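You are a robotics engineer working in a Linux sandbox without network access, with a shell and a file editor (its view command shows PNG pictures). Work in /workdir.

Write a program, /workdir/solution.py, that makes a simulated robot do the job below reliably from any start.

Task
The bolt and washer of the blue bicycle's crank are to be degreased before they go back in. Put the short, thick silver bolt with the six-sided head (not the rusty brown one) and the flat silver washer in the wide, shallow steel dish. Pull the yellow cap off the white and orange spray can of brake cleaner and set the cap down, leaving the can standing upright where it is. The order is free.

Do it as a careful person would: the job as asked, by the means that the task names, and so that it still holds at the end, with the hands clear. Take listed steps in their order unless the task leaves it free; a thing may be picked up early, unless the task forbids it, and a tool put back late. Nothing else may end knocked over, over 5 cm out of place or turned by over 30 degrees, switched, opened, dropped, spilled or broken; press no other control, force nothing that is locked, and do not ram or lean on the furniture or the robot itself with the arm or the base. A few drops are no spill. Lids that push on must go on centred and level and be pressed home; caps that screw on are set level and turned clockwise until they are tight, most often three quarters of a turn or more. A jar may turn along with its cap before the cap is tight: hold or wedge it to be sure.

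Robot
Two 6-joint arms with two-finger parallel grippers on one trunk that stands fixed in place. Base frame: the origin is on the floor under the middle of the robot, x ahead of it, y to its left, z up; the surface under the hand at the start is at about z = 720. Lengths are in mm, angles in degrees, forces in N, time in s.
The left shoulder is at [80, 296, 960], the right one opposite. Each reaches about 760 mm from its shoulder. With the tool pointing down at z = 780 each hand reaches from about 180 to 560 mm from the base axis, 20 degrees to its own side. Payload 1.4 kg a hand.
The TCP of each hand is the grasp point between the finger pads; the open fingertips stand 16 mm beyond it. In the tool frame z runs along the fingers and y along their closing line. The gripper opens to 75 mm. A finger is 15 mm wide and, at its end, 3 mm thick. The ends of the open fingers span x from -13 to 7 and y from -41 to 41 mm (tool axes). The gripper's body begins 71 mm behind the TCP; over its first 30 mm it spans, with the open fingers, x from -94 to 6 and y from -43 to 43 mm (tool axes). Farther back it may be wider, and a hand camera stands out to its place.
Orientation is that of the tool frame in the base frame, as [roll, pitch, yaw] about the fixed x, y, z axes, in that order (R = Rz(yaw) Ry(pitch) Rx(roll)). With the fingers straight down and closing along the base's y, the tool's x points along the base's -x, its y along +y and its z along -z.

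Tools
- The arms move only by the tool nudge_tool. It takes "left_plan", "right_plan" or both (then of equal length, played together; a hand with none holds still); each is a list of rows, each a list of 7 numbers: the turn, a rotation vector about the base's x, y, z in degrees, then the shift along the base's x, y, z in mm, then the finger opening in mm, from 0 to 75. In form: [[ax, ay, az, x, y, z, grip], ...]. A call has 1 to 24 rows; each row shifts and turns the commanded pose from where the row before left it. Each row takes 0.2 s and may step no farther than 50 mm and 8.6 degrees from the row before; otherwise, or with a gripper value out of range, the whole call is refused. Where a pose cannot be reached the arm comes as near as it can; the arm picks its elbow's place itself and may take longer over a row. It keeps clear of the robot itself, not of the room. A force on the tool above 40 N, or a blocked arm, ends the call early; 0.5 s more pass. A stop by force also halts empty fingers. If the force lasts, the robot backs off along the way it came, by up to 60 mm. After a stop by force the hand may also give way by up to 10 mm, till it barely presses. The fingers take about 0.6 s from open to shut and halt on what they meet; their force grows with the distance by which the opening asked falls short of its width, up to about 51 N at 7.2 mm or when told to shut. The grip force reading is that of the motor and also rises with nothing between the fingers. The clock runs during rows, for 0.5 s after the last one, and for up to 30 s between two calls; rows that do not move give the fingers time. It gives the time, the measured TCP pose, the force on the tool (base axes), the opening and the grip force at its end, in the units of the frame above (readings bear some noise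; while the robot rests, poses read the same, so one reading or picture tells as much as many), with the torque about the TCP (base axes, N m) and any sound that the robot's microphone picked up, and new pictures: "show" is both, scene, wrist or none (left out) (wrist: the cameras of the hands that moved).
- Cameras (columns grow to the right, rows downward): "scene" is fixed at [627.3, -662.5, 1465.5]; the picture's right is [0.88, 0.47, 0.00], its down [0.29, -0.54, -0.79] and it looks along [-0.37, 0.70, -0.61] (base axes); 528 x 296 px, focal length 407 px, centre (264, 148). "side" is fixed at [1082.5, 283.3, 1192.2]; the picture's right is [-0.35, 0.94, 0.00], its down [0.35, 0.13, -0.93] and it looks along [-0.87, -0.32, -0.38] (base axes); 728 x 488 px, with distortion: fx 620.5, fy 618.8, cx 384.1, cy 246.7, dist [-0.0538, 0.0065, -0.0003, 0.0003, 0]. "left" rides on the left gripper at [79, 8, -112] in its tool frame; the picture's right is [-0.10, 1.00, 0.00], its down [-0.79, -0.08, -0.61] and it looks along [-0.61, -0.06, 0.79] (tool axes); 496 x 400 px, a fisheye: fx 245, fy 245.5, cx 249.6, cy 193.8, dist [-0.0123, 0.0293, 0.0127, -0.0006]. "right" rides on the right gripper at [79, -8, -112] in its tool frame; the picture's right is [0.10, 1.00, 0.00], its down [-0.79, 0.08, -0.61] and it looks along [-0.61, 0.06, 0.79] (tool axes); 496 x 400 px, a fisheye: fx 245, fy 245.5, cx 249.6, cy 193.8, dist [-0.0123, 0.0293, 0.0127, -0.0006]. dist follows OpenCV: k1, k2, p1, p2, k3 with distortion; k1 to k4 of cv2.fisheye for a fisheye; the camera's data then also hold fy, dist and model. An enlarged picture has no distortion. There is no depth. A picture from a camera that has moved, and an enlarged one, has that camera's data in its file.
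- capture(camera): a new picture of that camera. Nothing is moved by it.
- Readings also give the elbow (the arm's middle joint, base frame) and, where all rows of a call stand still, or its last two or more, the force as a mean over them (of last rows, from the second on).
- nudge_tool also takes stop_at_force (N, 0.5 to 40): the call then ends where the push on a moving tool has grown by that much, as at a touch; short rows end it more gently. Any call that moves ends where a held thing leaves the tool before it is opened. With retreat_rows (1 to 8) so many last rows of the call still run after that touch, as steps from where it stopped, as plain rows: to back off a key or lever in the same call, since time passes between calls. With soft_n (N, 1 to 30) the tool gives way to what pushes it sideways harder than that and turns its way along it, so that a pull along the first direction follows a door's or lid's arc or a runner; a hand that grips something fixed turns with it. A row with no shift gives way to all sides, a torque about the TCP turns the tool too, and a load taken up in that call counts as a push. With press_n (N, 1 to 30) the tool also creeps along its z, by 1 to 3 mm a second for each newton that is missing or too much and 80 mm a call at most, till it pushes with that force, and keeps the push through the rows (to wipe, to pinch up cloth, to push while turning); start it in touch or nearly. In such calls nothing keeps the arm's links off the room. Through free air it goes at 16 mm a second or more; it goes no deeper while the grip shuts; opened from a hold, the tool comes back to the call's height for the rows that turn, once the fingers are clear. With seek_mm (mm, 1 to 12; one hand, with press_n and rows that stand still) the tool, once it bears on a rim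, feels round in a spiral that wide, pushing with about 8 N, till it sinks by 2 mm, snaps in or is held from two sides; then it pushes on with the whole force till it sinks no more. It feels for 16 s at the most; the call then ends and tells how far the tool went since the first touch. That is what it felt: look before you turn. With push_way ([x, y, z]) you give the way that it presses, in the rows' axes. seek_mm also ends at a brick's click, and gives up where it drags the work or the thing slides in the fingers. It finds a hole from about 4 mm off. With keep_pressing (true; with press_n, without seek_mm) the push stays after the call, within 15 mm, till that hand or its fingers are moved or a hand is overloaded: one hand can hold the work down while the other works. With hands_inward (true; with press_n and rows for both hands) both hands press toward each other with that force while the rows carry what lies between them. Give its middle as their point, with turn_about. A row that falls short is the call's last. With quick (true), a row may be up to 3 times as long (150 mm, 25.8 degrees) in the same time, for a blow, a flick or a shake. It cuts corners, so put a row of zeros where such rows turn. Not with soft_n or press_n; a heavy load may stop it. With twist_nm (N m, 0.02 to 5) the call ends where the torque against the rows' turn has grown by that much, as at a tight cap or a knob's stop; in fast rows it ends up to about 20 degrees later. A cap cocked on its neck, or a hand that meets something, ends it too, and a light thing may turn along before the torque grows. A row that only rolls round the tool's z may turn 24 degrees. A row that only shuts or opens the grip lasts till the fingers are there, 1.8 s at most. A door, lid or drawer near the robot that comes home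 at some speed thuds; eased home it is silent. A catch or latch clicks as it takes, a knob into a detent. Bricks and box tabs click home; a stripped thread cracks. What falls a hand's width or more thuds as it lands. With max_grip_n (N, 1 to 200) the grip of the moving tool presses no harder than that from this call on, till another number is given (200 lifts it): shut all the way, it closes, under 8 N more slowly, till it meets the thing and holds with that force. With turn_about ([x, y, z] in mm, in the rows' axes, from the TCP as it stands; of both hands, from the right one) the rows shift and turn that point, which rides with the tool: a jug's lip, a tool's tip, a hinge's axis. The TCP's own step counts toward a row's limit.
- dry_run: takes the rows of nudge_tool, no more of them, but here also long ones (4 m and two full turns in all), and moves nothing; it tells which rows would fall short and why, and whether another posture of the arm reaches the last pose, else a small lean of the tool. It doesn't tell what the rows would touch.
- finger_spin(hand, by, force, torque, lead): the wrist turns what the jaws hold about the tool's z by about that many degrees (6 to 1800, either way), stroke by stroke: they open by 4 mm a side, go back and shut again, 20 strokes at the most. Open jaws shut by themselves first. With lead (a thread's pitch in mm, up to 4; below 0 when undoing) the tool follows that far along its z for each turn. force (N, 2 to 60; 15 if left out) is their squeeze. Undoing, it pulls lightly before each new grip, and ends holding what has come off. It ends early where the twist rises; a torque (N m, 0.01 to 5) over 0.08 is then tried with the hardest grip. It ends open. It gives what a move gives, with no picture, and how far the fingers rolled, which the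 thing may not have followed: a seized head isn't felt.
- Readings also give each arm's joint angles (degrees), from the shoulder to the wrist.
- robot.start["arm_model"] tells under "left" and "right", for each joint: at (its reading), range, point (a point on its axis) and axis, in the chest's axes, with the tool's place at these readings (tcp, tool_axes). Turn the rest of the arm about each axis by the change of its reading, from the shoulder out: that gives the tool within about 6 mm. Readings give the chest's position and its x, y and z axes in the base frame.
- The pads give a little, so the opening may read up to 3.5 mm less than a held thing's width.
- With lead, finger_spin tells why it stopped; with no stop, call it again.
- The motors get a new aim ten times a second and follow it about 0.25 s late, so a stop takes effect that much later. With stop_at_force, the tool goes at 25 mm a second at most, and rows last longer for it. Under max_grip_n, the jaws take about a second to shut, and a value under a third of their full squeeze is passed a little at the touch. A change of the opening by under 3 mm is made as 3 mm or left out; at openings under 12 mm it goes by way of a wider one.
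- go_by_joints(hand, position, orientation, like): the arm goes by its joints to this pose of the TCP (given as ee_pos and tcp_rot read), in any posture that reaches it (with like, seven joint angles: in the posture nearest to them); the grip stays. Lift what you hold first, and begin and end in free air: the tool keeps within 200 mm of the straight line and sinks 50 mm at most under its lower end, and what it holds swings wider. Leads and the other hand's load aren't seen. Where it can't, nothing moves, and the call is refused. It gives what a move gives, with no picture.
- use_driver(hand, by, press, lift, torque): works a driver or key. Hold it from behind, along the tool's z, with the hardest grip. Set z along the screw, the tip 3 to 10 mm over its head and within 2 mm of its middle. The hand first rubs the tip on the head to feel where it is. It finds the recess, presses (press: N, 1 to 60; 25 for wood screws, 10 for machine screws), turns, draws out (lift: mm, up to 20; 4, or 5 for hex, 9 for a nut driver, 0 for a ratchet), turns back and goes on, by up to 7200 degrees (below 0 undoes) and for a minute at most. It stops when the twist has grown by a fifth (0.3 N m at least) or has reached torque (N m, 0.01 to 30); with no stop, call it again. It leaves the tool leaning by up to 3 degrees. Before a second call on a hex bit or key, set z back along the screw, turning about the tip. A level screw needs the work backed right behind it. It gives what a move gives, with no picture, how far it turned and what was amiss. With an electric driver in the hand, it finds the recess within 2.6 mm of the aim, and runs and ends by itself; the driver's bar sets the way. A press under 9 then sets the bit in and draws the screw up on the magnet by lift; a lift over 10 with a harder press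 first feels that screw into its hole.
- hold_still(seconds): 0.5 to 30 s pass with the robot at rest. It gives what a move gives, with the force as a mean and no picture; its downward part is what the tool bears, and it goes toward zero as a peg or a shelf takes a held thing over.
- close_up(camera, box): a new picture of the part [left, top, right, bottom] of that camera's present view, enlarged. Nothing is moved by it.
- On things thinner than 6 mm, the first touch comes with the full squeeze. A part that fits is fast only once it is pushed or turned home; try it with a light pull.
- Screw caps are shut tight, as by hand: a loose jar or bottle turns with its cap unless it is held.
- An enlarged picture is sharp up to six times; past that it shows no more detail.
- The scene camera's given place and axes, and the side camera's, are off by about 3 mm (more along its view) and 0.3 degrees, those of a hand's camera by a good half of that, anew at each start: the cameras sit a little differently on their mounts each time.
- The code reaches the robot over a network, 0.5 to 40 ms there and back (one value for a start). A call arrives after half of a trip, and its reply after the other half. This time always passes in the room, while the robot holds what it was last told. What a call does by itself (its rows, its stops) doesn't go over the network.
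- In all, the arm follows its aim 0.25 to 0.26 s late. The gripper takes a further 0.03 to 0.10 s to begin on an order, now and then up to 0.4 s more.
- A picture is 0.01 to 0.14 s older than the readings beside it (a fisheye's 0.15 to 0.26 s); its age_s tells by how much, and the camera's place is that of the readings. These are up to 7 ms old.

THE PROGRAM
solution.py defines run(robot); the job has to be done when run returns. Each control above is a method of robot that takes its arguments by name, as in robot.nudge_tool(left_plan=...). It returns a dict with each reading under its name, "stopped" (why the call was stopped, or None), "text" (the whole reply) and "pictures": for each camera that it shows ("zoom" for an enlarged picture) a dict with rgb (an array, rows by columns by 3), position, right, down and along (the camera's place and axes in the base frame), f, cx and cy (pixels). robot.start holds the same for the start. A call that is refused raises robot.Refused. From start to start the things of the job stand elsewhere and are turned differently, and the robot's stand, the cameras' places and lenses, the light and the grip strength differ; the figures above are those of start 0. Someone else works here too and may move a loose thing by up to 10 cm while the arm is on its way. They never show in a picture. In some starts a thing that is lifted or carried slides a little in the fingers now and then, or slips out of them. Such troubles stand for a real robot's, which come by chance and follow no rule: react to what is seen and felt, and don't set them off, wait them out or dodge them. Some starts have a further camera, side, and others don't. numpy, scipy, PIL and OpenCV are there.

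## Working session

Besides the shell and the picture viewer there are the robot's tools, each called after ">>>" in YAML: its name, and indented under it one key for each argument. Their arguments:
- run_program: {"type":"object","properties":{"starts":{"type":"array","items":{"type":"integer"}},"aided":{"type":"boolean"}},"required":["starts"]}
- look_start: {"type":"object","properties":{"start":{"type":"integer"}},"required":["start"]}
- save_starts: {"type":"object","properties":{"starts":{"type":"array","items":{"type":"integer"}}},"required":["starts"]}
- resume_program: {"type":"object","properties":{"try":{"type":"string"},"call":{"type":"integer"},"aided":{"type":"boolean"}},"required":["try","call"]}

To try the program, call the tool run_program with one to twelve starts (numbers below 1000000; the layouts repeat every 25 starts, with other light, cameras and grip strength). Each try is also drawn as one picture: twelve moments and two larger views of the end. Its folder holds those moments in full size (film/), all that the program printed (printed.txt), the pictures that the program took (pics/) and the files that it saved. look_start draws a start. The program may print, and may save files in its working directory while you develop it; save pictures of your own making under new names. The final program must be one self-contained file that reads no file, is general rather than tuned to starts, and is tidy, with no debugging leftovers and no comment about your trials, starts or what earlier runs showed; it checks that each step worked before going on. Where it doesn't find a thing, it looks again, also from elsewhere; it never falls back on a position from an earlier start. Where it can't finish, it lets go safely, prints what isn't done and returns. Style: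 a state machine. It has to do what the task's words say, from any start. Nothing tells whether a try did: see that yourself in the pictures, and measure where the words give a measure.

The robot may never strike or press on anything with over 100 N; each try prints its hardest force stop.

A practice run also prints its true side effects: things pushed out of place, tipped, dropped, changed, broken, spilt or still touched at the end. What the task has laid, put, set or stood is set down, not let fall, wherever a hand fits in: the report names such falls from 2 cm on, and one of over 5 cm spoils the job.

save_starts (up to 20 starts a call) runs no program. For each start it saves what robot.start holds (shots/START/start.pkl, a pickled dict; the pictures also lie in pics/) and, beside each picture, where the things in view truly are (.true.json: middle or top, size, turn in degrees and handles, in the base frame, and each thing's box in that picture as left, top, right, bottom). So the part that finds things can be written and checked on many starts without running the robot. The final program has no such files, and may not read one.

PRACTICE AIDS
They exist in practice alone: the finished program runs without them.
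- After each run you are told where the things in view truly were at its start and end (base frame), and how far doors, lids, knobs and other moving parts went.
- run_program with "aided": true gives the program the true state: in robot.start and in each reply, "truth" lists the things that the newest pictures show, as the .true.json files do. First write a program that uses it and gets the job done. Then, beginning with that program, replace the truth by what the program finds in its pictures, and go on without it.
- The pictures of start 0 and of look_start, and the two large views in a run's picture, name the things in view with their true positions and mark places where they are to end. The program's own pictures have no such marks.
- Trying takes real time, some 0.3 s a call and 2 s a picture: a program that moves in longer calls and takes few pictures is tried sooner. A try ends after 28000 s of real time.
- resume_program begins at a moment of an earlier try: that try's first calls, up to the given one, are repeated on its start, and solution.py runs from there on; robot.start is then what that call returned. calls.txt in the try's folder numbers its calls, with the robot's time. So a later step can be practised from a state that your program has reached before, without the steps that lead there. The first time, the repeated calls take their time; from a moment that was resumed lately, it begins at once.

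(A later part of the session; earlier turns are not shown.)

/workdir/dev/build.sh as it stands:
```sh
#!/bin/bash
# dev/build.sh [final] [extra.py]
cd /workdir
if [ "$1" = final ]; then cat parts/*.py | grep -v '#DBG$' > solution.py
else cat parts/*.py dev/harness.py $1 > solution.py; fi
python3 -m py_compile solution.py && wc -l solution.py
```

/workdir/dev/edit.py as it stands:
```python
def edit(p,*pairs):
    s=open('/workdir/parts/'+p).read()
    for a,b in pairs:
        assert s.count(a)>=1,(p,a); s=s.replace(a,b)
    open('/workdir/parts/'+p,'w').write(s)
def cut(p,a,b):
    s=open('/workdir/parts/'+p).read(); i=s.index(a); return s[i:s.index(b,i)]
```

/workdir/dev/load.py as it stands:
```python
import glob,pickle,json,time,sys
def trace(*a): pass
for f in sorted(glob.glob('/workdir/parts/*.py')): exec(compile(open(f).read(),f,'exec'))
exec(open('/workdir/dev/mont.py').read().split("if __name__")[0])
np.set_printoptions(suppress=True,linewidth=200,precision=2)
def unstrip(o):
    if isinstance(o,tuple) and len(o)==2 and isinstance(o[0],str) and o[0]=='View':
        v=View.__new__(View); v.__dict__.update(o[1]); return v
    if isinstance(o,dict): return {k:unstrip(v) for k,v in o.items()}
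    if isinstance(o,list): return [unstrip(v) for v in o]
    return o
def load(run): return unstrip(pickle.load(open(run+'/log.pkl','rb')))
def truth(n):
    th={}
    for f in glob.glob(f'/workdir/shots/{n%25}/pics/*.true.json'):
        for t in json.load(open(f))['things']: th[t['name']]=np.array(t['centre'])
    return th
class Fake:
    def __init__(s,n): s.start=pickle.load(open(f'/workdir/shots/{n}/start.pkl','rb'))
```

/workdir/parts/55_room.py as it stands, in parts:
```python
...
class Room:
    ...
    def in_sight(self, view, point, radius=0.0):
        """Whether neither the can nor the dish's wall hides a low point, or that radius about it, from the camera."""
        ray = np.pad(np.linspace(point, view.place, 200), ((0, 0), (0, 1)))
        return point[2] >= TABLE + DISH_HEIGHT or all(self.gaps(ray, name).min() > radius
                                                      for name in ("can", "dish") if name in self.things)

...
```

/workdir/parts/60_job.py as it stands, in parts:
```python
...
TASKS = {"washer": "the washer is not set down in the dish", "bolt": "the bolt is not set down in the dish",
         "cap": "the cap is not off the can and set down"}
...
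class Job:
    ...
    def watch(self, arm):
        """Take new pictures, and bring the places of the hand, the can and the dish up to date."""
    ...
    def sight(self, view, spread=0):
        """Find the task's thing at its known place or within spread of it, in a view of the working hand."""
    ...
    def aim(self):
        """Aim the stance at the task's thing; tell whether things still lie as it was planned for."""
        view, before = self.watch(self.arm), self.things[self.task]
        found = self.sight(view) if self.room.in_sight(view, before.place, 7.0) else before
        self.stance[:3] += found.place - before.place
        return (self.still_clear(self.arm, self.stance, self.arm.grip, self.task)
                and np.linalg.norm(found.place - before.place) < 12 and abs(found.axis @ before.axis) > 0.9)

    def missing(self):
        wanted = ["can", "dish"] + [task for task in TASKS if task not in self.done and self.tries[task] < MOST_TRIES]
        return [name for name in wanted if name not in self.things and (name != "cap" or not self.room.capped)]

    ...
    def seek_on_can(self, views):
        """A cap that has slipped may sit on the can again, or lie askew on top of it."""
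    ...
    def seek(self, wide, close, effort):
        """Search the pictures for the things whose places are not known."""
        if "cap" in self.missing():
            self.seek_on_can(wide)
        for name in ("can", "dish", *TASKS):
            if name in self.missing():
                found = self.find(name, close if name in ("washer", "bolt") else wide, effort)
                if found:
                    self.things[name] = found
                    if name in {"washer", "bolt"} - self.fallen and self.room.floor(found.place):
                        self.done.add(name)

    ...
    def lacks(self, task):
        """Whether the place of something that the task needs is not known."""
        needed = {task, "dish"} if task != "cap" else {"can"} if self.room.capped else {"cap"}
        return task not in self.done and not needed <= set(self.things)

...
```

```bash
cd /workdir; cat > /tmp/ed2.py <<'E'
exec(open('dev/edit.py').read())
edit('60_job.py',
('''        view, before = self.watch(self.arm), self.things[self.task]
        found = self.sight(view) if self.room.in_sight(view, before.place, 7.0) else before
''','''        before, view = self.things[self.task], self.watch(self.arm)
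        found = self.sight(view) if self.room.in_sight(view, before.place, 7.0) else self.things[self.task]
'''),
('''        if "cap" in self.missing():
            self.seek_on_can(wide)
        for name in ("can", "dish", *TASKS):
''','''        for name in ("can", "dish", *TASKS):
            if name == "cap" and name in self.missing() and "can" in self.things:
                self.seek_on_can(wide)
'''),
('''{"can"} if self.room.capped else {"cap"}''','''{"can"} if self.room.capped else {"can", "cap"}'''),
)
E
python3 /tmp/ed2.py; (python3 dev/kin.py 0 13 > /tmp/k1.txt & python3 dev/kin.py 13 25 > /tmp/k2.txt; wait); cat /tmp/k1.txt /tmp/k2.txt; for n in 5 7 12 0 3 21; do grep -h "^option" /tmp/kin_$n.txt | tail -2; done
```

```text
0  done 3 tries [1, 1, 1] gap (np.float64(-7.7), 'lift_cap right') lee (np.float64(9.5), 'approach left') high 118 rows 567 5s 
1  done 3 tries [1, 1, 1] gap (np.float64(-8.9), 'pull_cap left') lee (np.float64(4.6), 'survey left') high 116 rows 555 5s 
2  done 3 tries [1, 1, 1] gap (np.float64(-5.9), 'lift_cap left') lee (np.float64(9.8), 'approach left') high 119 rows 569 5s 
3  done 3 tries [1, 1, 1] gap (np.float64(-7.6), 'lift_cap right') lee (np.float64(9.7), 'approach left') high 116 rows 582 5s 
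4  done 3 tries [1, 1, 1] gap (np.float64(-8.2), 'pull_cap right') lee (np.float64(5.4), 'survey left') high 119 rows 546 5s 
5  done 3 tries [1, 1, 1] gap (np.float64(-15.3), 'lift_cap right') lee (np.float64(2.6), 'survey left') high 110 rows 546 4s 
6  done 3 tries [1, 1, 1] gap (np.float64(-3.5), 'lift_cap right') lee (np.float64(10.1), 'approach left') high 118 rows 537 5s 
7  done 3 tries [1, 1, 1] gap (np.float64(-16.9), 'lift_cap left') lee (np.float64(8.5), 'approach_can left') high 115 rows 582 4s 
8  done 3 tries [1, 1, 1] gap (np.float64(-3.9), 'pull_cap left') lee (np.float64(8.7), 'approach left') high 113 rows 515 4s 
9  done 3 tries [1, 1, 1] gap (np.float64(-2.8), 'lift_cap left') lee (np.float64(9.0), 'survey left') high 143 rows 576 5s 
10  done 3 tries [1, 2, 1] gap (np.float64(-8.8), 'lift_cap left') lee (np.float64(9.2), 'approach right') high 117 rows 728 7s 
11  done 3 tries [1, 1, 1] gap (np.float64(-10.7), 'lift_cap left') lee (np.float64(6.7), 'survey right') high 117 rows 551 4s 
12  done 3 tries [1, 2, 1] gap (np.float64(-13.3), 'lift_cap right') lee (np.float64(5.8), 'survey left') high 112 rows 691 5s 
13  done 3 tries [1, 1, 1] gap (np.float64(-11.3), 'lift_cap left') lee (np.float64(9.0), 'approach left') high 111 rows 536 5s 
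14  done 3 tries [1, 1, 1] gap (np.float64(-5.7), 'lift_cap left') lee (np.float64(9.2), 'approach left') high 119 rows 540 5s 
15  done 3 tries [1, 1, 1] gap (np.float64(-11.1), 'lift_cap left') lee (np.float64(4.4), 'survey left') high 117 rows 554 5s 
16  done 3 tries [1, 1, 1] gap (np.float64(-8.7), 'lift_cap right') lee (np.float64(7.7), 'survey left') high 119 rows 564 5s 
17  done 3 tries [1, 1, 1] gap (np.float64(-10.9), 'pull_cap right') lee (np.float64(8.8), 'approach left') high 119 rows 538 5s 
18  done 3 tries [1, 1, 1] gap (np.float64(-8.8), 'lift_cap right') lee (np.float64(8.7), 'survey left') high 111 rows 540 4s 
19  done 3 tries [1, 1, 1] gap (np.float64(-5.5), 'lift_cap left') lee (np.float64(5.2), 'survey right') high 117 rows 561 5s 
20  done 3 tries [1, 1, 1] gap (np.float64(-11.3), 'lift_cap right') lee (np.float64(7.9), 'survey left') high 119 rows 569 4s 
21  done 3 tries [1, 1, 1] gap (np.float64(-7.3), 'lift_cap left') lee (np.float64(10.5), 'survey left') high 109 rows 571 5s 
22  done 3 tries [1, 1, 1] gap (np.float64(-7.8), 'lift_cap left') lee (np.float64(11.3), 'survey right') high 119 rows 546 5s 
23  done 3 tries [1, 2, 1] gap (np.float64(-6.6), 'lift_cap left') lee (np.float64(10.3), 'survey left') high 111 rows 694 6s 
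24  done 3 tries [1, 1, 1] gap (np.float64(-4.9), 'lift_cap left') lee (np.float64(10.6), 'survey left') high 118 rows 574 5s 
option left 260.45718417310025 [669.88 -25.8  822.   -68.    79.     0.  ] [670.79 -45.88 886.87  72.    85.     0.  ]
option right 262.39220157925723 [670.6  -46.46 822.    72.    79.     0.  ] [670.11 -26.36 886.87 -68.    85.     0.  ]
option left 268.1970635516152 [662.6   -5.54 822.   -72.    79.     0.  ] [663.49 -26.08 886.87  76.    85.     0.  ]
option right 267.96757623271236 [662.6  -26.46 822.    72.    79.     0.  ] [662.79  -6.12 886.87 -72.    85.     0.  ]
option left 281.86638335029204 [612.09  38.83 822.   -80.    79.     0.  ] [612.9   17.56 888.18  84.    80.     0.  ]
option right 282.9179103436744 [612.85  17.06 822.    84.    79.     0.  ] [612.18  38.34 889.42 -80.    75.     0.  ]
option left 284.5806611878929 [442.5  116.53 822.   -60.    79.     0.  ] [449.7   97.34 893.5  100.    55.     0.  ]
option right 293.9073910677927 [447.62  96.01 822.    88.    79.     0.  ] [447.67 116.5  894.26 -88.    50.     0.  ]
option left 279.7073629445443 [481.88  73.2  822.   -68.    79.     0.  ] [487.02  53.25 893.5   96.    55.     0.  ]
option right 293.6470251562945 [484.85  52.06 822.    84.    79.     0.  ] [486.33  72.5  894.26 -92.    50.     0.  ]
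option left 293.50613933203874 [488.38 -46.01 822.   -92.    79.     0.  ] [487.01 -66.45 894.26  84.    50.     0.  ]
option right 292.6269983961969 [486.09 -67.83 822.    80.    79.     0.  ] [487.67 -47.5  894.26 -88.    50.     0.  ]
```

```bash
cd /workdir; dev/build.sh
```

```text
1823 solution.py
```

>>> run_program:
  starts: [16,21,5,7,30,19]

```text
start 16: the program ran to its end; ended at 322 s after 314 calls; force stops 0; side effects: none; picture: runs/025_start16/film.png
truly, at the start (base frame, mm): crank bolt middle [367.0, -114.0, 732.0], turned 153.0 degrees; parts dish middle [391.0, 223.0, 741.0], turned 125.0 degrees; 22 mm washer middle [240.0, 152.0, 721.0], turned 53.0 degrees; brake cleaner can middle [512.0, 63.0, 801.0], turned -120.0 degrees; lid middle [512.0, 63.0, 873.0], turned -120.0 degrees
truly, at the end (base frame, mm): crank bolt middle [410.0, 222.0, 746.0], turned -168.0 degrees; parts dish middle [391.0, 223.0, 741.0], turned 125.0 degrees; 22 mm washer middle [374.0, 225.0, 735.0], turned 107.0 degrees; brake cleaner can middle [513.0, 64.0, 801.0], turned -121.0 degrees; open tin middle [280.0, -540.0, 757.0], turned -90.0 degrees; pedal middle [363.0, -691.0, 730.0], turned -10.0 degrees; 13 mm spanner middle [591.0, -340.0, 723.0], turned -177.0 degrees; pedal platform middle [360.0, -704.0, 730.0], turned to 0.0 degrees (shut 0.0, open 360.0); red pliers middle [623.0, -292.0, 726.0], turned 2.0 degrees; pliers handle middle [618.0, -270.0, 726.0], turned to 0.0 degrees (shut 0.0, open 28.0); lid middle [404.0, 44.0, 743.0], turned -68.0 degrees
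truly, parts that move: pliers handle turns from 0 (shut) to 28 (open) degrees: 0 at the start, 0 to 0 on the way, 0 at the end; pliers handle turns from 0 (shut) to 28 (open) degrees: 0 at the start, 0 to 0 on the way, 0 at the end; pedal platform turns from 0 (shut) to 360 (open) degrees: 0 at the start, 0 to 0 on the way, 0 at the end; pliers handle turns from 0 (shut) to 28 (open) degrees: 0 at the start, 0 to 0 on the way, 0 at the end
calls 314, robot time 322, real 672, cpu 138

start 21: the program ran to its end; ended at 319 s after 311 calls; force stops 0; side effects: none; picture: runs/025_start21/film.png
truly, at the start (base frame, mm): crank bolt middle [385.0, -118.0, 732.0], turned 75.0 degrees; parts dish middle [383.0, 126.0, 741.0], turned 74.0 degrees; 22 mm washer middle [352.0, -5.0, 721.0], turned -14.0 degrees; brake cleaner can middle [488.0, -57.0, 801.0], turned 122.0 degrees; lid middle [488.0, -57.0, 873.0], turned 122.0 degrees; pliers handle middle [627.0, -264.0, 725.0], turned to 0.0 degrees (shut 0.0, open 28.0); black pliers middle [625.0, -275.0, 725.0], turned 10.0 degrees; pliers handle middle [618.0, -320.0, 726.0], turned to 0.0 degrees (shut 0.0, open 28.0)
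truly, at the end (base frame, mm): crank bolt middle [414.0, 189.0, 746.0], turned 103.0 degrees; parts dish middle [397.0, 186.0, 741.0], turned 73.0 degrees; 22 mm washer middle [380.0, 185.0, 735.0], turned 42.0 degrees; brake cleaner can middle [488.0, -56.0, 801.0], turned 122.0 degrees; open tin middle [280.0, -590.0, 757.0], turned -90.0 degrees; 13 mm spanner middle [591.0, -390.0, 723.0], turned -177.0 degrees; lid middle [347.0, -87.0, 743.0], turned 157.0 degrees; red pliers middle [622.0, -342.0, 726.0], turned 2.0 degrees; pliers handle middle [618.0, -320.0, 726.0], turned to 0.0 degrees (shut 0.0, open 28.0); pedal middle [363.0, -741.0, 730.0], turned -10.0 degrees; pedal platform middle [360.0, -754.0, 730.0], turned to 0.0 degrees (shut 0.0, open 360.0); black pliers middle [625.0, -275.0, 725.0], turned 10.0 degrees; pliers handle middle [627.0, -264.0, 725.0], turned to 0.0 degrees (shut 0.0, open 28.0)
truly, parts that move: pliers handle turns from 0 (shut) to 28 (open) degrees: 0 at the start, 0 to 0 on the way, 0 at the end; pliers handle turns from 0 (shut) to 28 (open) degrees: 0 at the start, 0 to 0 on the way, 0 at the end; pedal platform turns from 0 (shut) to 360 (open) degrees: 0 at the start, 0 to 0 on the way, 0 at the end; pliers handle turns from 0 (shut) to 28 (open) degrees: 0 at the start, 0 to 0 on the way, 0 at the end
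calls 311, robot time 319, real 662, cpu 131

start 5: the program ran to its end; ended at 321 s after 314 calls; force stops 0; side effects: none; picture: runs/025_start5/film.png
truly, at the start (base frame, mm): crank bolt middle [458.0, -184.0, 732.0], turned -148.0 degrees; parts dish middle [482.0, 191.0, 741.0], turned -72.0 degrees; 22 mm washer middle [579.0, 36.0, 721.0], turned 146.0 degrees; brake cleaner can middle [674.0, -36.0, 801.0], turned -158.0 degrees; open tin middle [380.0, -590.0, 757.0], turned -90.0 degrees; pedal middle [463.0, -741.0, 730.0], turned -10.0 degrees; pedal platform middle [460.0, -754.0, 730.0], turned to 0.0 degrees (shut 0.0, open 360.0)
truly, at the end (base frame, mm): crank bolt middle [478.0, 178.0, 746.0], turned -113.0 degrees; parts dish middle [482.0, 191.0, 741.0], turned -72.0 degrees; 22 mm washer middle [504.0, 189.0, 735.0], turned 162.0 degrees; brake cleaner can middle [674.0, -36.0, 801.0], turned -158.0 degrees; open tin middle [380.0, -590.0, 757.0], turned -90.0 degrees; grease brush middle [438.0, 698.0, 726.0], turned -6.0 degrees
truly, parts that move: pedal platform turns from 0 (shut) to 360 (open) degrees: 0 at the start, 0 to 0 on the way, 0 at the end; pliers handle turns from 0 (shut) to 28 (open) degrees: 0 at the start, 0 to 0 on the way, 0 at the end; pliers handle turns from 0 (shut) to 28 (open) degrees: 0 at the start, 0 to 0 on the way, 0 at the end; pliers handle turns from 0 (shut) to 28 (open) degrees: 0 at the start, 0 to 0 on the way, 0 at the end
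calls 314, robot time 321, real 701, cpu 154

start 7: the program ran to its end; ended at 953 s after 1135 calls; force stops 0; side effects: none; picture: runs/025_start7/film.png
truly, at the start (base frame, mm): crank bolt middle [559.0, -217.0, 732.0], turned 20.0 degrees; parts dish middle [471.0, 198.0, 741.0], turned 155.0 degrees; 22 mm washer middle [389.0, 15.0, 721.0], turned 23.0 degrees; brake cleaner can middle [666.0, -16.0, 801.0], turned 120.0 degrees; open tin middle [380.0, -540.0, 757.0], turned -90.0 degrees; pedal middle [463.0, -691.0, 730.0], turned -10.0 degrees; pedal platform middle [460.0, -704.0, 730.0], turned to 0.0 degrees (shut 0.0, open 360.0); lid middle [666.0, -16.0, 873.0], turned 120.0 degrees
truly, at the end (base frame, mm): crank bolt middle [479.0, 216.0, 742.0], turned -22.0 degrees; parts dish middle [471.0, 198.0, 741.0], turned 155.0 degrees; 22 mm washer middle [452.0, 197.0, 735.0], turned 47.0 degrees; brake cleaner can middle [660.0, -14.0, 801.0], turned 121.0 degrees; open tin middle [380.0, -540.0, 757.0], turned -90.0 degrees; pedal middle [463.0, -691.0, 730.0], turned -10.0 degrees; pedal platform middle [460.0, -704.0, 730.0], turned to 0.0 degrees (shut 0.0, open 360.0)
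truly, parts that move: pedal platform turns from 0 (shut) to 360 (open) degrees: 0 at the start, 0 to 0 on the way, 0 at the end; pliers handle turns from 0 (shut) to 28 (open) degrees: 0 at the start, 0 to 0 on the way, 0 at the end; pliers handle turns from 0 (shut) to 28 (open) degrees: 0 at the start, 0 to 0 on the way, 0 at the end; pliers handle turns from 0 (shut) to 28 (open) degrees: 0 at the start, 0 to 0 on the way, 0 at the end
approach: the bolt is not where it was
pull_cap: a move was stopped: stopped in row 3 (left hand): the arm was blocked; the commanded pose is now the measured one
pull_cap: a move was stopped: stopped in row 3 (right hand): the arm was blocked; the commanded pose is now the measured one
grip_cap: the can is not where it was
grip_cap: the can is not where it was
grip_cap: the left hand missed the can
grip_cap: the right hand missed the can
grip_cap: the can is not where it was
Not done: the cap is not off the can and set down
calls 1135, robot time 953, real 1471, cpu 324

start 30: the program ran to its end; ended at 966 s after 937 calls; force stops 0; side effects: crank bolt on the floor; picture: runs/025_start30/film.png
truly, at the start (base frame, mm): crank bolt middle [458.0, -184.0, 732.0], turned -148.0 degrees; parts dish middle [482.0, 191.0, 741.0], turned -72.0 degrees; 22 mm washer middle [579.0, 36.0, 721.0], turned 146.0 degrees; brake cleaner can middle [674.0, -36.0, 801.0], turned -158.0 degrees; lid middle [674.0, -36.0, 873.0], turned -158.0 degrees
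truly, at the end (base frame, mm): crank bolt middle [140.0, 187.0, 8.0], turned 174.0 degrees; parts dish middle [482.0, 191.0, 741.0], turned -72.0 degrees; 22 mm washer middle [502.0, 190.0, 735.0], turned 45.0 degrees; brake cleaner can middle [676.0, -36.0, 801.0], turned -161.0 degrees; open tin middle [380.0, -590.0, 757.0], turned -90.0 degrees; grease brush middle [438.0, 698.0, 726.0], turned -6.0 degrees
truly, parts that move: pliers handle turns from 0 (shut) to 28 (open) degrees: 0 at the start, 0 to 0 on the way, 0 at the end; pliers handle turns from 0 (shut) to 28 (open) degrees: 0 at the start, 0 to 0 on the way, 0 at the end; pliers handle turns from 0 (shut) to 28 (open) degrees: 0 at the start, 0 to 0 on the way, 0 at the end; pedal platform turns from 0 (shut) to 360 (open) degrees: 0 at the start, 0 to 0 on the way, 0 at the end
pinch: the fingers missed the washer
pinch: the fingers missed the washer
carry: a move was stopped: stopped in row 1 (left hand): the held thing left the tool; the commanded pose is now the measured one
pull_cap: a move was stopped: stopped in row 3 (left hand): the arm was blocked; the commanded pose is now the measured one
pull_cap: a move was stopped: stopped in row 3 (left hand): the arm was blocked; the commanded pose is now the measured one
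Not done: the bolt is not set down in the dish
calls 937, robot time 966, real 2368, cpu 1086

start 19: the program ran to its end; ended at 395 s after 419 calls; force stops 0; side effects: none; picture: runs/025_start19/film.png
truly, at the start (base frame, mm): crank bolt middle [368.0, -225.0, 732.0], turned 88.0 degrees; parts dish middle [538.0, 224.0, 741.0], turned 121.0 degrees; 22 mm washer middle [562.0, 56.0, 721.0], turned -1.0 degrees; brake cleaner can middle [459.0, -43.0, 801.0], turned 17.0 degrees; lid middle [459.0, -43.0, 873.0], turned 17.0 degrees
truly, at the end (base frame, mm): crank bolt middle [533.0, 210.0, 746.0], turned 137.0 degrees; parts dish middle [538.0, 224.0, 741.0], turned 121.0 degrees; 22 mm washer middle [556.0, 223.0, 735.0], turned 78.0 degrees; brake cleaner can middle [459.0, -44.0, 801.0], turned 18.0 degrees; open tin middle [380.0, -540.0, 757.0], turned -90.0 degrees; lid middle [398.0, -134.0, 743.0], turned -48.0 degrees; pedal middle [463.0, -691.0, 730.0], turned -10.0 degrees; pedal platform middle [460.0, -704.0, 730.0], turned to 0.0 degrees (shut 0.0, open 360.0)
truly, parts that move: pliers handle turns from 0 (shut) to 28 (open) degrees: 0 at the start, 0 to 0 on the way, 0 at the end; pliers handle turns from 0 (shut) to 28 (open) degrees: 0 at the start, 0 to 0 on the way, 0 at the end; pedal platform turns from 0 (shut) to 360 (open) degrees: 0 at the start, 0 to 0 on the way, 0 at the end; pliers handle turns from 0 (shut) to 28 (open) degrees: 0 at the start, 0 to 0 on the way, 0 at the end
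pinch: the fingers missed the washer
calls 419, robot time 395, real 755, cpu 145
```

```bash
cd /workdir; grep -n "STATE\|TROUBLE" runs/025_start7/trace.txt | awk '/plan_cap/{f=1} f' | head -12; n=$(grep "STATE plan_cap" runs/025_start7/trace.txt | head -1 | sed 's/\[\([0-9]*\).*/\1/'); awk -v a=$n '{n=substr($1,2)+0} n>=a && n<=a+85' runs/025_start7/trace.txt | grep -v "track\|creep" | cut -c1-210
```

```text
353:[280 255] STATE plan_cap
356:[280 255] STATE approach_can
381:[297 296] STATE hold_can
419:[315 314] STATE grip_cap
459:[334 334] STATE pull_cap
471:[345 348] TROUBLE a move was stopped: stopped in row 3 (left hand): the arm was blocked; the commanded pose is now the measured one
472:[345 348] STATE recover
506:[370 375] STATE survey
540:[425 395] STATE choose
541:[425 395] STATE plan_cap
544:[425 395] STATE approach_can
555:[431 404] STATE hold_can
[280 255] sight bolt <[485.8 223.4 742.1][0.62 0.69 0.37] fit 0.57> [ 3.25  1.45 -6.39] 2
[280 255] STATE choose
[280 255] STATE plan_cap
[280 255] option left 266.20 [663.    -1.24 822.   -72.    79.     0.  ] [663.19 -21.58 886.87  72.    85.     0.  ]
[280 255] option right 265.66 [662.28 -21.9  822.    68.    79.     0.  ] [663.89  -1.62 886.87 -76.    85.     0.  ]
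[280 255] STATE approach_can
[280 255] route left 18 500 [[290.0, 400.0, 984.0, -0.0, 5.0, 0.0], [549.0, 281.0, 959.0, -41.0, 25.0, 0.0], [602.0, 114.0, 949.0, -65.0, 46.0, 0.0]]
[281 283]    nudge left 22 [594.9 113.2 950.4] F [-7.2  2.1 -2. ] w 37.70 g 0.00 
[282 285]    nudge left 3 [595.5 112.7 950.6] F [-7.4  1.3 -1.7] w 74.80 g 0.00 
[283 285] locate left True [600.17 117.57 949.72] [-1.81  1.48 -2.2 ] [0.14 0.43 0.42]
[284 285] route right 18 500 [[478.0, 215.0, 805.0, 50.0, 46.0, -0.0], [440.0, 169.0, 830.0, 50.0, 46.0, -0.0], [482.0, 1.0, 840.0, 50.0, 46.0, -0.0], [593.0, -143.0, 950.0, 63.0, 45.0, 0.0]]
[285 287]    nudge right 6 [448.7 112.6 811.9] F [-1.  -2.8 -3.2] w 37.10 g 0.00 
[286 287] locate right True [442.69 118.85 813.09] [-1.32 -1.23 -3.39] [-0.46  0.34 -0.12]
[288 290]    nudge right 6 [481.7  16.9 828.3] F [ 6.8  3.7 -1.7] w 37.10 g 0.00 
[289 290] locate right True [478.31  25.73 835.08] [2.26 3.77 2.92] [ 0.58 -0.41  0.07]
[291 292]    nudge right 6 [533.2 -70.3 877.1] F [-1.7  0.  -1.5] w 37.10 g 0.00 
[292 292] locate right True [529.74 -62.68 883.62] [-0.84  0.35 -0.78] [ 0.06  0.03 -0.04]
[294 294]    nudge right 6 [ 598.3 -147.4  953. ] F [2.9 0.4 2.4] w 37.10 g 0.10 
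[295 296]    nudge right 3 [ 598.2 -147.   953.2] F [1.6 0.9 2.7] w 75.00 g 0.20 
[296 296] locate right True [ 594.26 -141.18  957.58] [-1.26  0.11 -1.96] [0.06 0.03 0.12]
[297 296] STATE hold_can
[297 296] route left 18 0 [[600.0, 117.0, 950.0, -65.0, 45.0, -0.0], [643.0, 59.0, 830.0, -72.0, 79.0, 0.0]]
[298 298]    nudge left 8 [637.1  50.3 832.5] F [-5.9  1.6  2.3] w 74.80 g 0.20 
[299 298] locate left True [641.59  54.83 831.85] [-0.37 -2.83  1.36] [-0.08  0.26 -0.41]
[299 298] aim left True <[668.4 -12.7 808. ] fit 0.71> [2. 1. 0.]
[300 300]    nudge left 4 [643.3  46.  830. ] F [-7.3  1.7  2.6] w 74.80 g 0.00 
[301 301]    nudge left 3 [645.2  41.  825.6] F [-10.8   2.4   4. ] w 74.80 g 0.00 
[302 302]    nudge left 2 [646.6  36.8 825. ] F [-6.5  0.9  2.2] w 74.80 g 0.00 
[303 303]    nudge left 2 [648.   34.1 824.7] F [-6.7  2.1  1.8] w 74.80 g 0.00 
[304 304]    nudge left 2 [648.4  31.7 823.6] F [-6.6  1.9  2.8] w 74.80 g 0.00 
[305 305]    nudge left 2 [649.   29.  822.6] F [-6.8  2.5  1.5] w 74.80 g 0.00 
[306 305] locate left True [654.25  36.28 821.49] [ 0.97  2.56 -0.13] [-0.05 -0.03  0.29]
[306 305] aim left True <[668.4 -14.7 808. ] fit 0.75> [ 2. -1.  0.]
[307 306]    nudge left 3 [650.2  21.1 823.5] F [-7.5  2.5  2.5] w 74.80 g 0.00 
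[308 307]    nudge left 3 [652.5  14.  823.9] F [-7.8  2.5  2.9] w 74.80 g 0.10 
[309 308]    nudge left 3 [653.5   5.8 823.1] F [-6.9  3.4  1.8] w 74.80 g 0.00 
[310 309]    nudge left 3 [656.3   0.3 822.6] F [-8.4  2.8  1.7] w 74.80 g 0.00 
[311 310]    nudge left 2 [657.3  -4.1 823.6] F [-7.4  2.9  1.3] w 74.80 g 0.10 
[312 311]    nudge left 2 [658.6  -5.9 824.6] F [-8.   2.8  2.2] w 74.80 g 0.10 
[313 312]    nudge left 2 [659.1  -9.2 822.8] F [-7.7  2.4  2.5] w 74.80 g 0.00 
[314 313]    nudge left 2 [659.4 -11.2 823.7] F [-6.4  2.5  2.6] w 74.80 g 0.00 
[315 314]    nudge left 3 [659.9 -11.1 823.6] F [-2.8  1.6  2.6] w 64.90 g 51.80 
[315 314] STATE grip_cap
[315 314] route right 18 0 [[592.0, -142.0, 953.0, 63.0, 45.0, -0.0], [645.0, -86.0, 895.0, 72.0, 85.0, 0.0]]
[316 317]    nudge right 9 [657.4 -86.8 893.6] F [-4.9  0.8  2.2] w 75.00 g 0.20 
[317 317] locate right False [645.1  -84.48 900.21] [ 0. -0.  0.] [ 0. -0.  0.]
[317 317] aim right False <[668.4  -2.7 808. ] fit 0.68> [ 0. 12.  0.]
[318 318]    nudge right 4 [658.  -83.3 884.8] F [-6.8 -1.8  1. ] w 75.00 g 0.00 
[319 320]    nudge right 3 [658.1 -74.2 882.3] F [-6.5 -1.3  2.4] w 75.00 g 0.10 
[320 321]    nudge right 3 [661.4 -66.9 882.1] F [-6.5 -1.3  1.8] w 75.00 g 0.00 
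[321 322]    nudge right 3 [662.7 -61.8 881.1] F [-6.4 -1.6  1.4] w 75.00 g 0.00 
[322 323]    nudge right 2 [663.4 -57.5 880.4] F [-7.5 -2.5  2.1] w 75.00 g 0.00 
[323 324]    nudge right 2 [664.5 -55.6 880.7] F [-5.8 -0.7  2.1] w 75.00 g 0.10 
[324 325]    nudge right 2 [664.9 -53.  880.4] F [-6.1 -1.8  1.5] w 75.00 g 0.10 
[325 326]    nudge right 2 [666.  -51.7 880.3] F [-6.1 -1.5  0.9] w 75.00 g 0.10 
[326 326] locate right False [653.69 -49.4  886.99] [ 0. -0.  0.] [ 0. -0. -0.]
[326 326] aim right False <[665.4 -10.7 802. ] fit 0.73> [-3.  4. -6.]
[327 327]    nudge right 3 [668.3 -43.3 876.9] F [-7.2 -1.7  1.3] w 75.00 g 0.00 
[328 328]    nudge right 3 [669.9 -36.1 876.3] F [-6.9 -1.9  1.1] w 75.00 g 0.00 
[329 329]    nudge right 2 [672.1 -32.  874.7] F [-7.1 -2.2  1.3] w 75.00 g 0.00 
[330 330]    nudge right 2 [671.6 -29.1 874.1] F [-6.9 -1.3  2. ] w 75.00 g 0.10 
[331 331]    nudge right 2 [673.9 -26.7 873.9] F [-7.3 -2.   1.3] w 75.00 g 0.10 
[332 332]    nudge right 2 [673.7 -23.9 874.7] F [-7.1 -1.4  1.4] w 75.00 g 0.10 
[333 333]    nudge right 2 [674.9 -23.4 874.8] F [-7.  -2.   1.7] w 75.00 g 0.10 
[334 334]    nudge right 3 [675.1 -22.4 875.6] F [-6.8 -2.6  2.6] w 64.80 g 51.80 
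[334 334] STATE pull_cap
[335 336]    nudge left 5 [660.5 -10.1 822.2] F [ 3.5 -0.2  2.9] w 64.90 g 52.20 
[336 337]    nudge right 5 [675.3 -22.7 876.9] F [ 1.  -1.2 -3.5] w 64.80 g 52.10 
[337 338]    nudge left 3 [659.8 -10.5 821.4] F [-5.9  2.   6.7] w 64.90 g 52.30 
[338 339]    nudge right 3 [675.7 -22.7 877.5] F [ 2.7  0.1 -4.8] w 64.80 g 51.80 
[339 340]    nudge left 3 [660.3  -9.2 820.7] F [-5.7  0.5  7.6] w 64.90 g 51.90 
[340 342]    nudge right 3 [676.1 -22.7 877.9] F [ 0.   0.6 -6.5] w 64.80 g 52.20 
[341 343]    nudge left 3 [660.1  -9.8 820. ] F [-2.   2.   9.1] w 64.90 g 51.90 
[342 344]    nudge right 3 [675.8 -22.6 878.2] F [ 3.7  0.5 -8.3] w 64.80 g 51.60 
[343 345]    nudge left 3 [659.7  -9.8 819.4] F [ 3.6 -0.6  9.3] w 64.90 g 51.50 
[344 346]    nudge right 3 [676.2 -22.6 878.6] F [-0.1 -1.  -8.3] w 64.80 g 51.60 
[345 348]    nudge left 3 [660.8 -10.2 823.9] F [ 1.2 -1.  -0.1] w 64.90 g 51.60 stopped in row 3 (left hand): the arm was blocked; the commanded pose is now the measured one
[345 348] TROUBLE a move was stopped: stopped in row 3 (left hand): the arm was blocked; the commanded pose is now the measured one
[345 348] STATE recover
[346 349]    nudge right 4 [675.6 -23.6 876.1] F [-2.5 -0.6  0.3] w 64.80 g 52.30 
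[347 350]    nudge left 2 [660.9 -10.1 823.9] F [1.4 0.  1.2] w 64.90 g 51.90 
[348 351]    nudge left 3 [659.9  -9.5 821.2] F [-2.3 -0.3  0.4] w 75.00 g 0.00 
[349 354]    nudge left 10 [637.6  51.2 820.5] F [ 5.5 -1.2 -3.2] w 75.00 g 0.10 
[350 355]    nudge right 2 [675.1 -23.4 876.2] F [ 0.5  0.3 -0.7] w 64.80 g 51.70 
[351 356]    nudge right 3 [675.1 -23.2 876.8] F [ 0.1 -1.4  0.2] w 74.60 g 0.10 
[352 358]    nudge right 10 [655.4 -82.5 885.8] F [ 6.9  0.9 -1.9] w 74.60 g 0.10 
[353 358] locate right False [643.03 -80.22 892.42] [ 0. -0.  0.] [-0.  0.  0.]
[354 358] route right 18 0 [[643.0, -80.0, 892.0, 72.0, 85.0, 1.0], [290.0, -400.0, 985.0, -0.0, 5.0, -0.0]]
[355 360]    nudge right 6 [ 577.5 -150.8  906.3] F [ 4.6  0.9 -1.3] w 74.60 g 0.00 
[356 360] locate right True [ 569.93 -145.45  914.84] [0.61 0.96 0.99] [ 0.06  0.04 -0.31]
[358 365]    nudge right 19 [ 292.5 -401.7  988.1] F [-3.3  2.4 -2.9] w 74.60 g 0.20 
[359 365] locate left True [641.16  55.12 819.37] [-1.87 -3.69 -0.85] [-0.07  0.1  -0.22]
[360 365] route left 18 500 [[641.0, 55.0, 819.0, -72.0, 78.0, -2.0], [641.0, 55.0, 844.0, -72.0, 78.0, -2.0], [290.0, 400.0, 985.0, 0.0, 5.0, 0.0]]
[361 368]    nudge left 6 [589.9  92.9 851.9] F [ 6.3 -1.4 -3.4] w 75.00 g 0.10 
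[362 368] locate left True [595.17  95.27 851.13] [ 1.02 -0.44  0.17] [-0.05 -0.23 -0.13]
[364 370]    nudge left 6 [518.8 165.2 883.4] F [ 1.6 -0.3 -1.3] w 75.00 g 0.00 
[365 370] locate left True [523.64 167.6  883.36] [-1.07  0.24  0.39] [ 0.12 -0.11  0.06]
```

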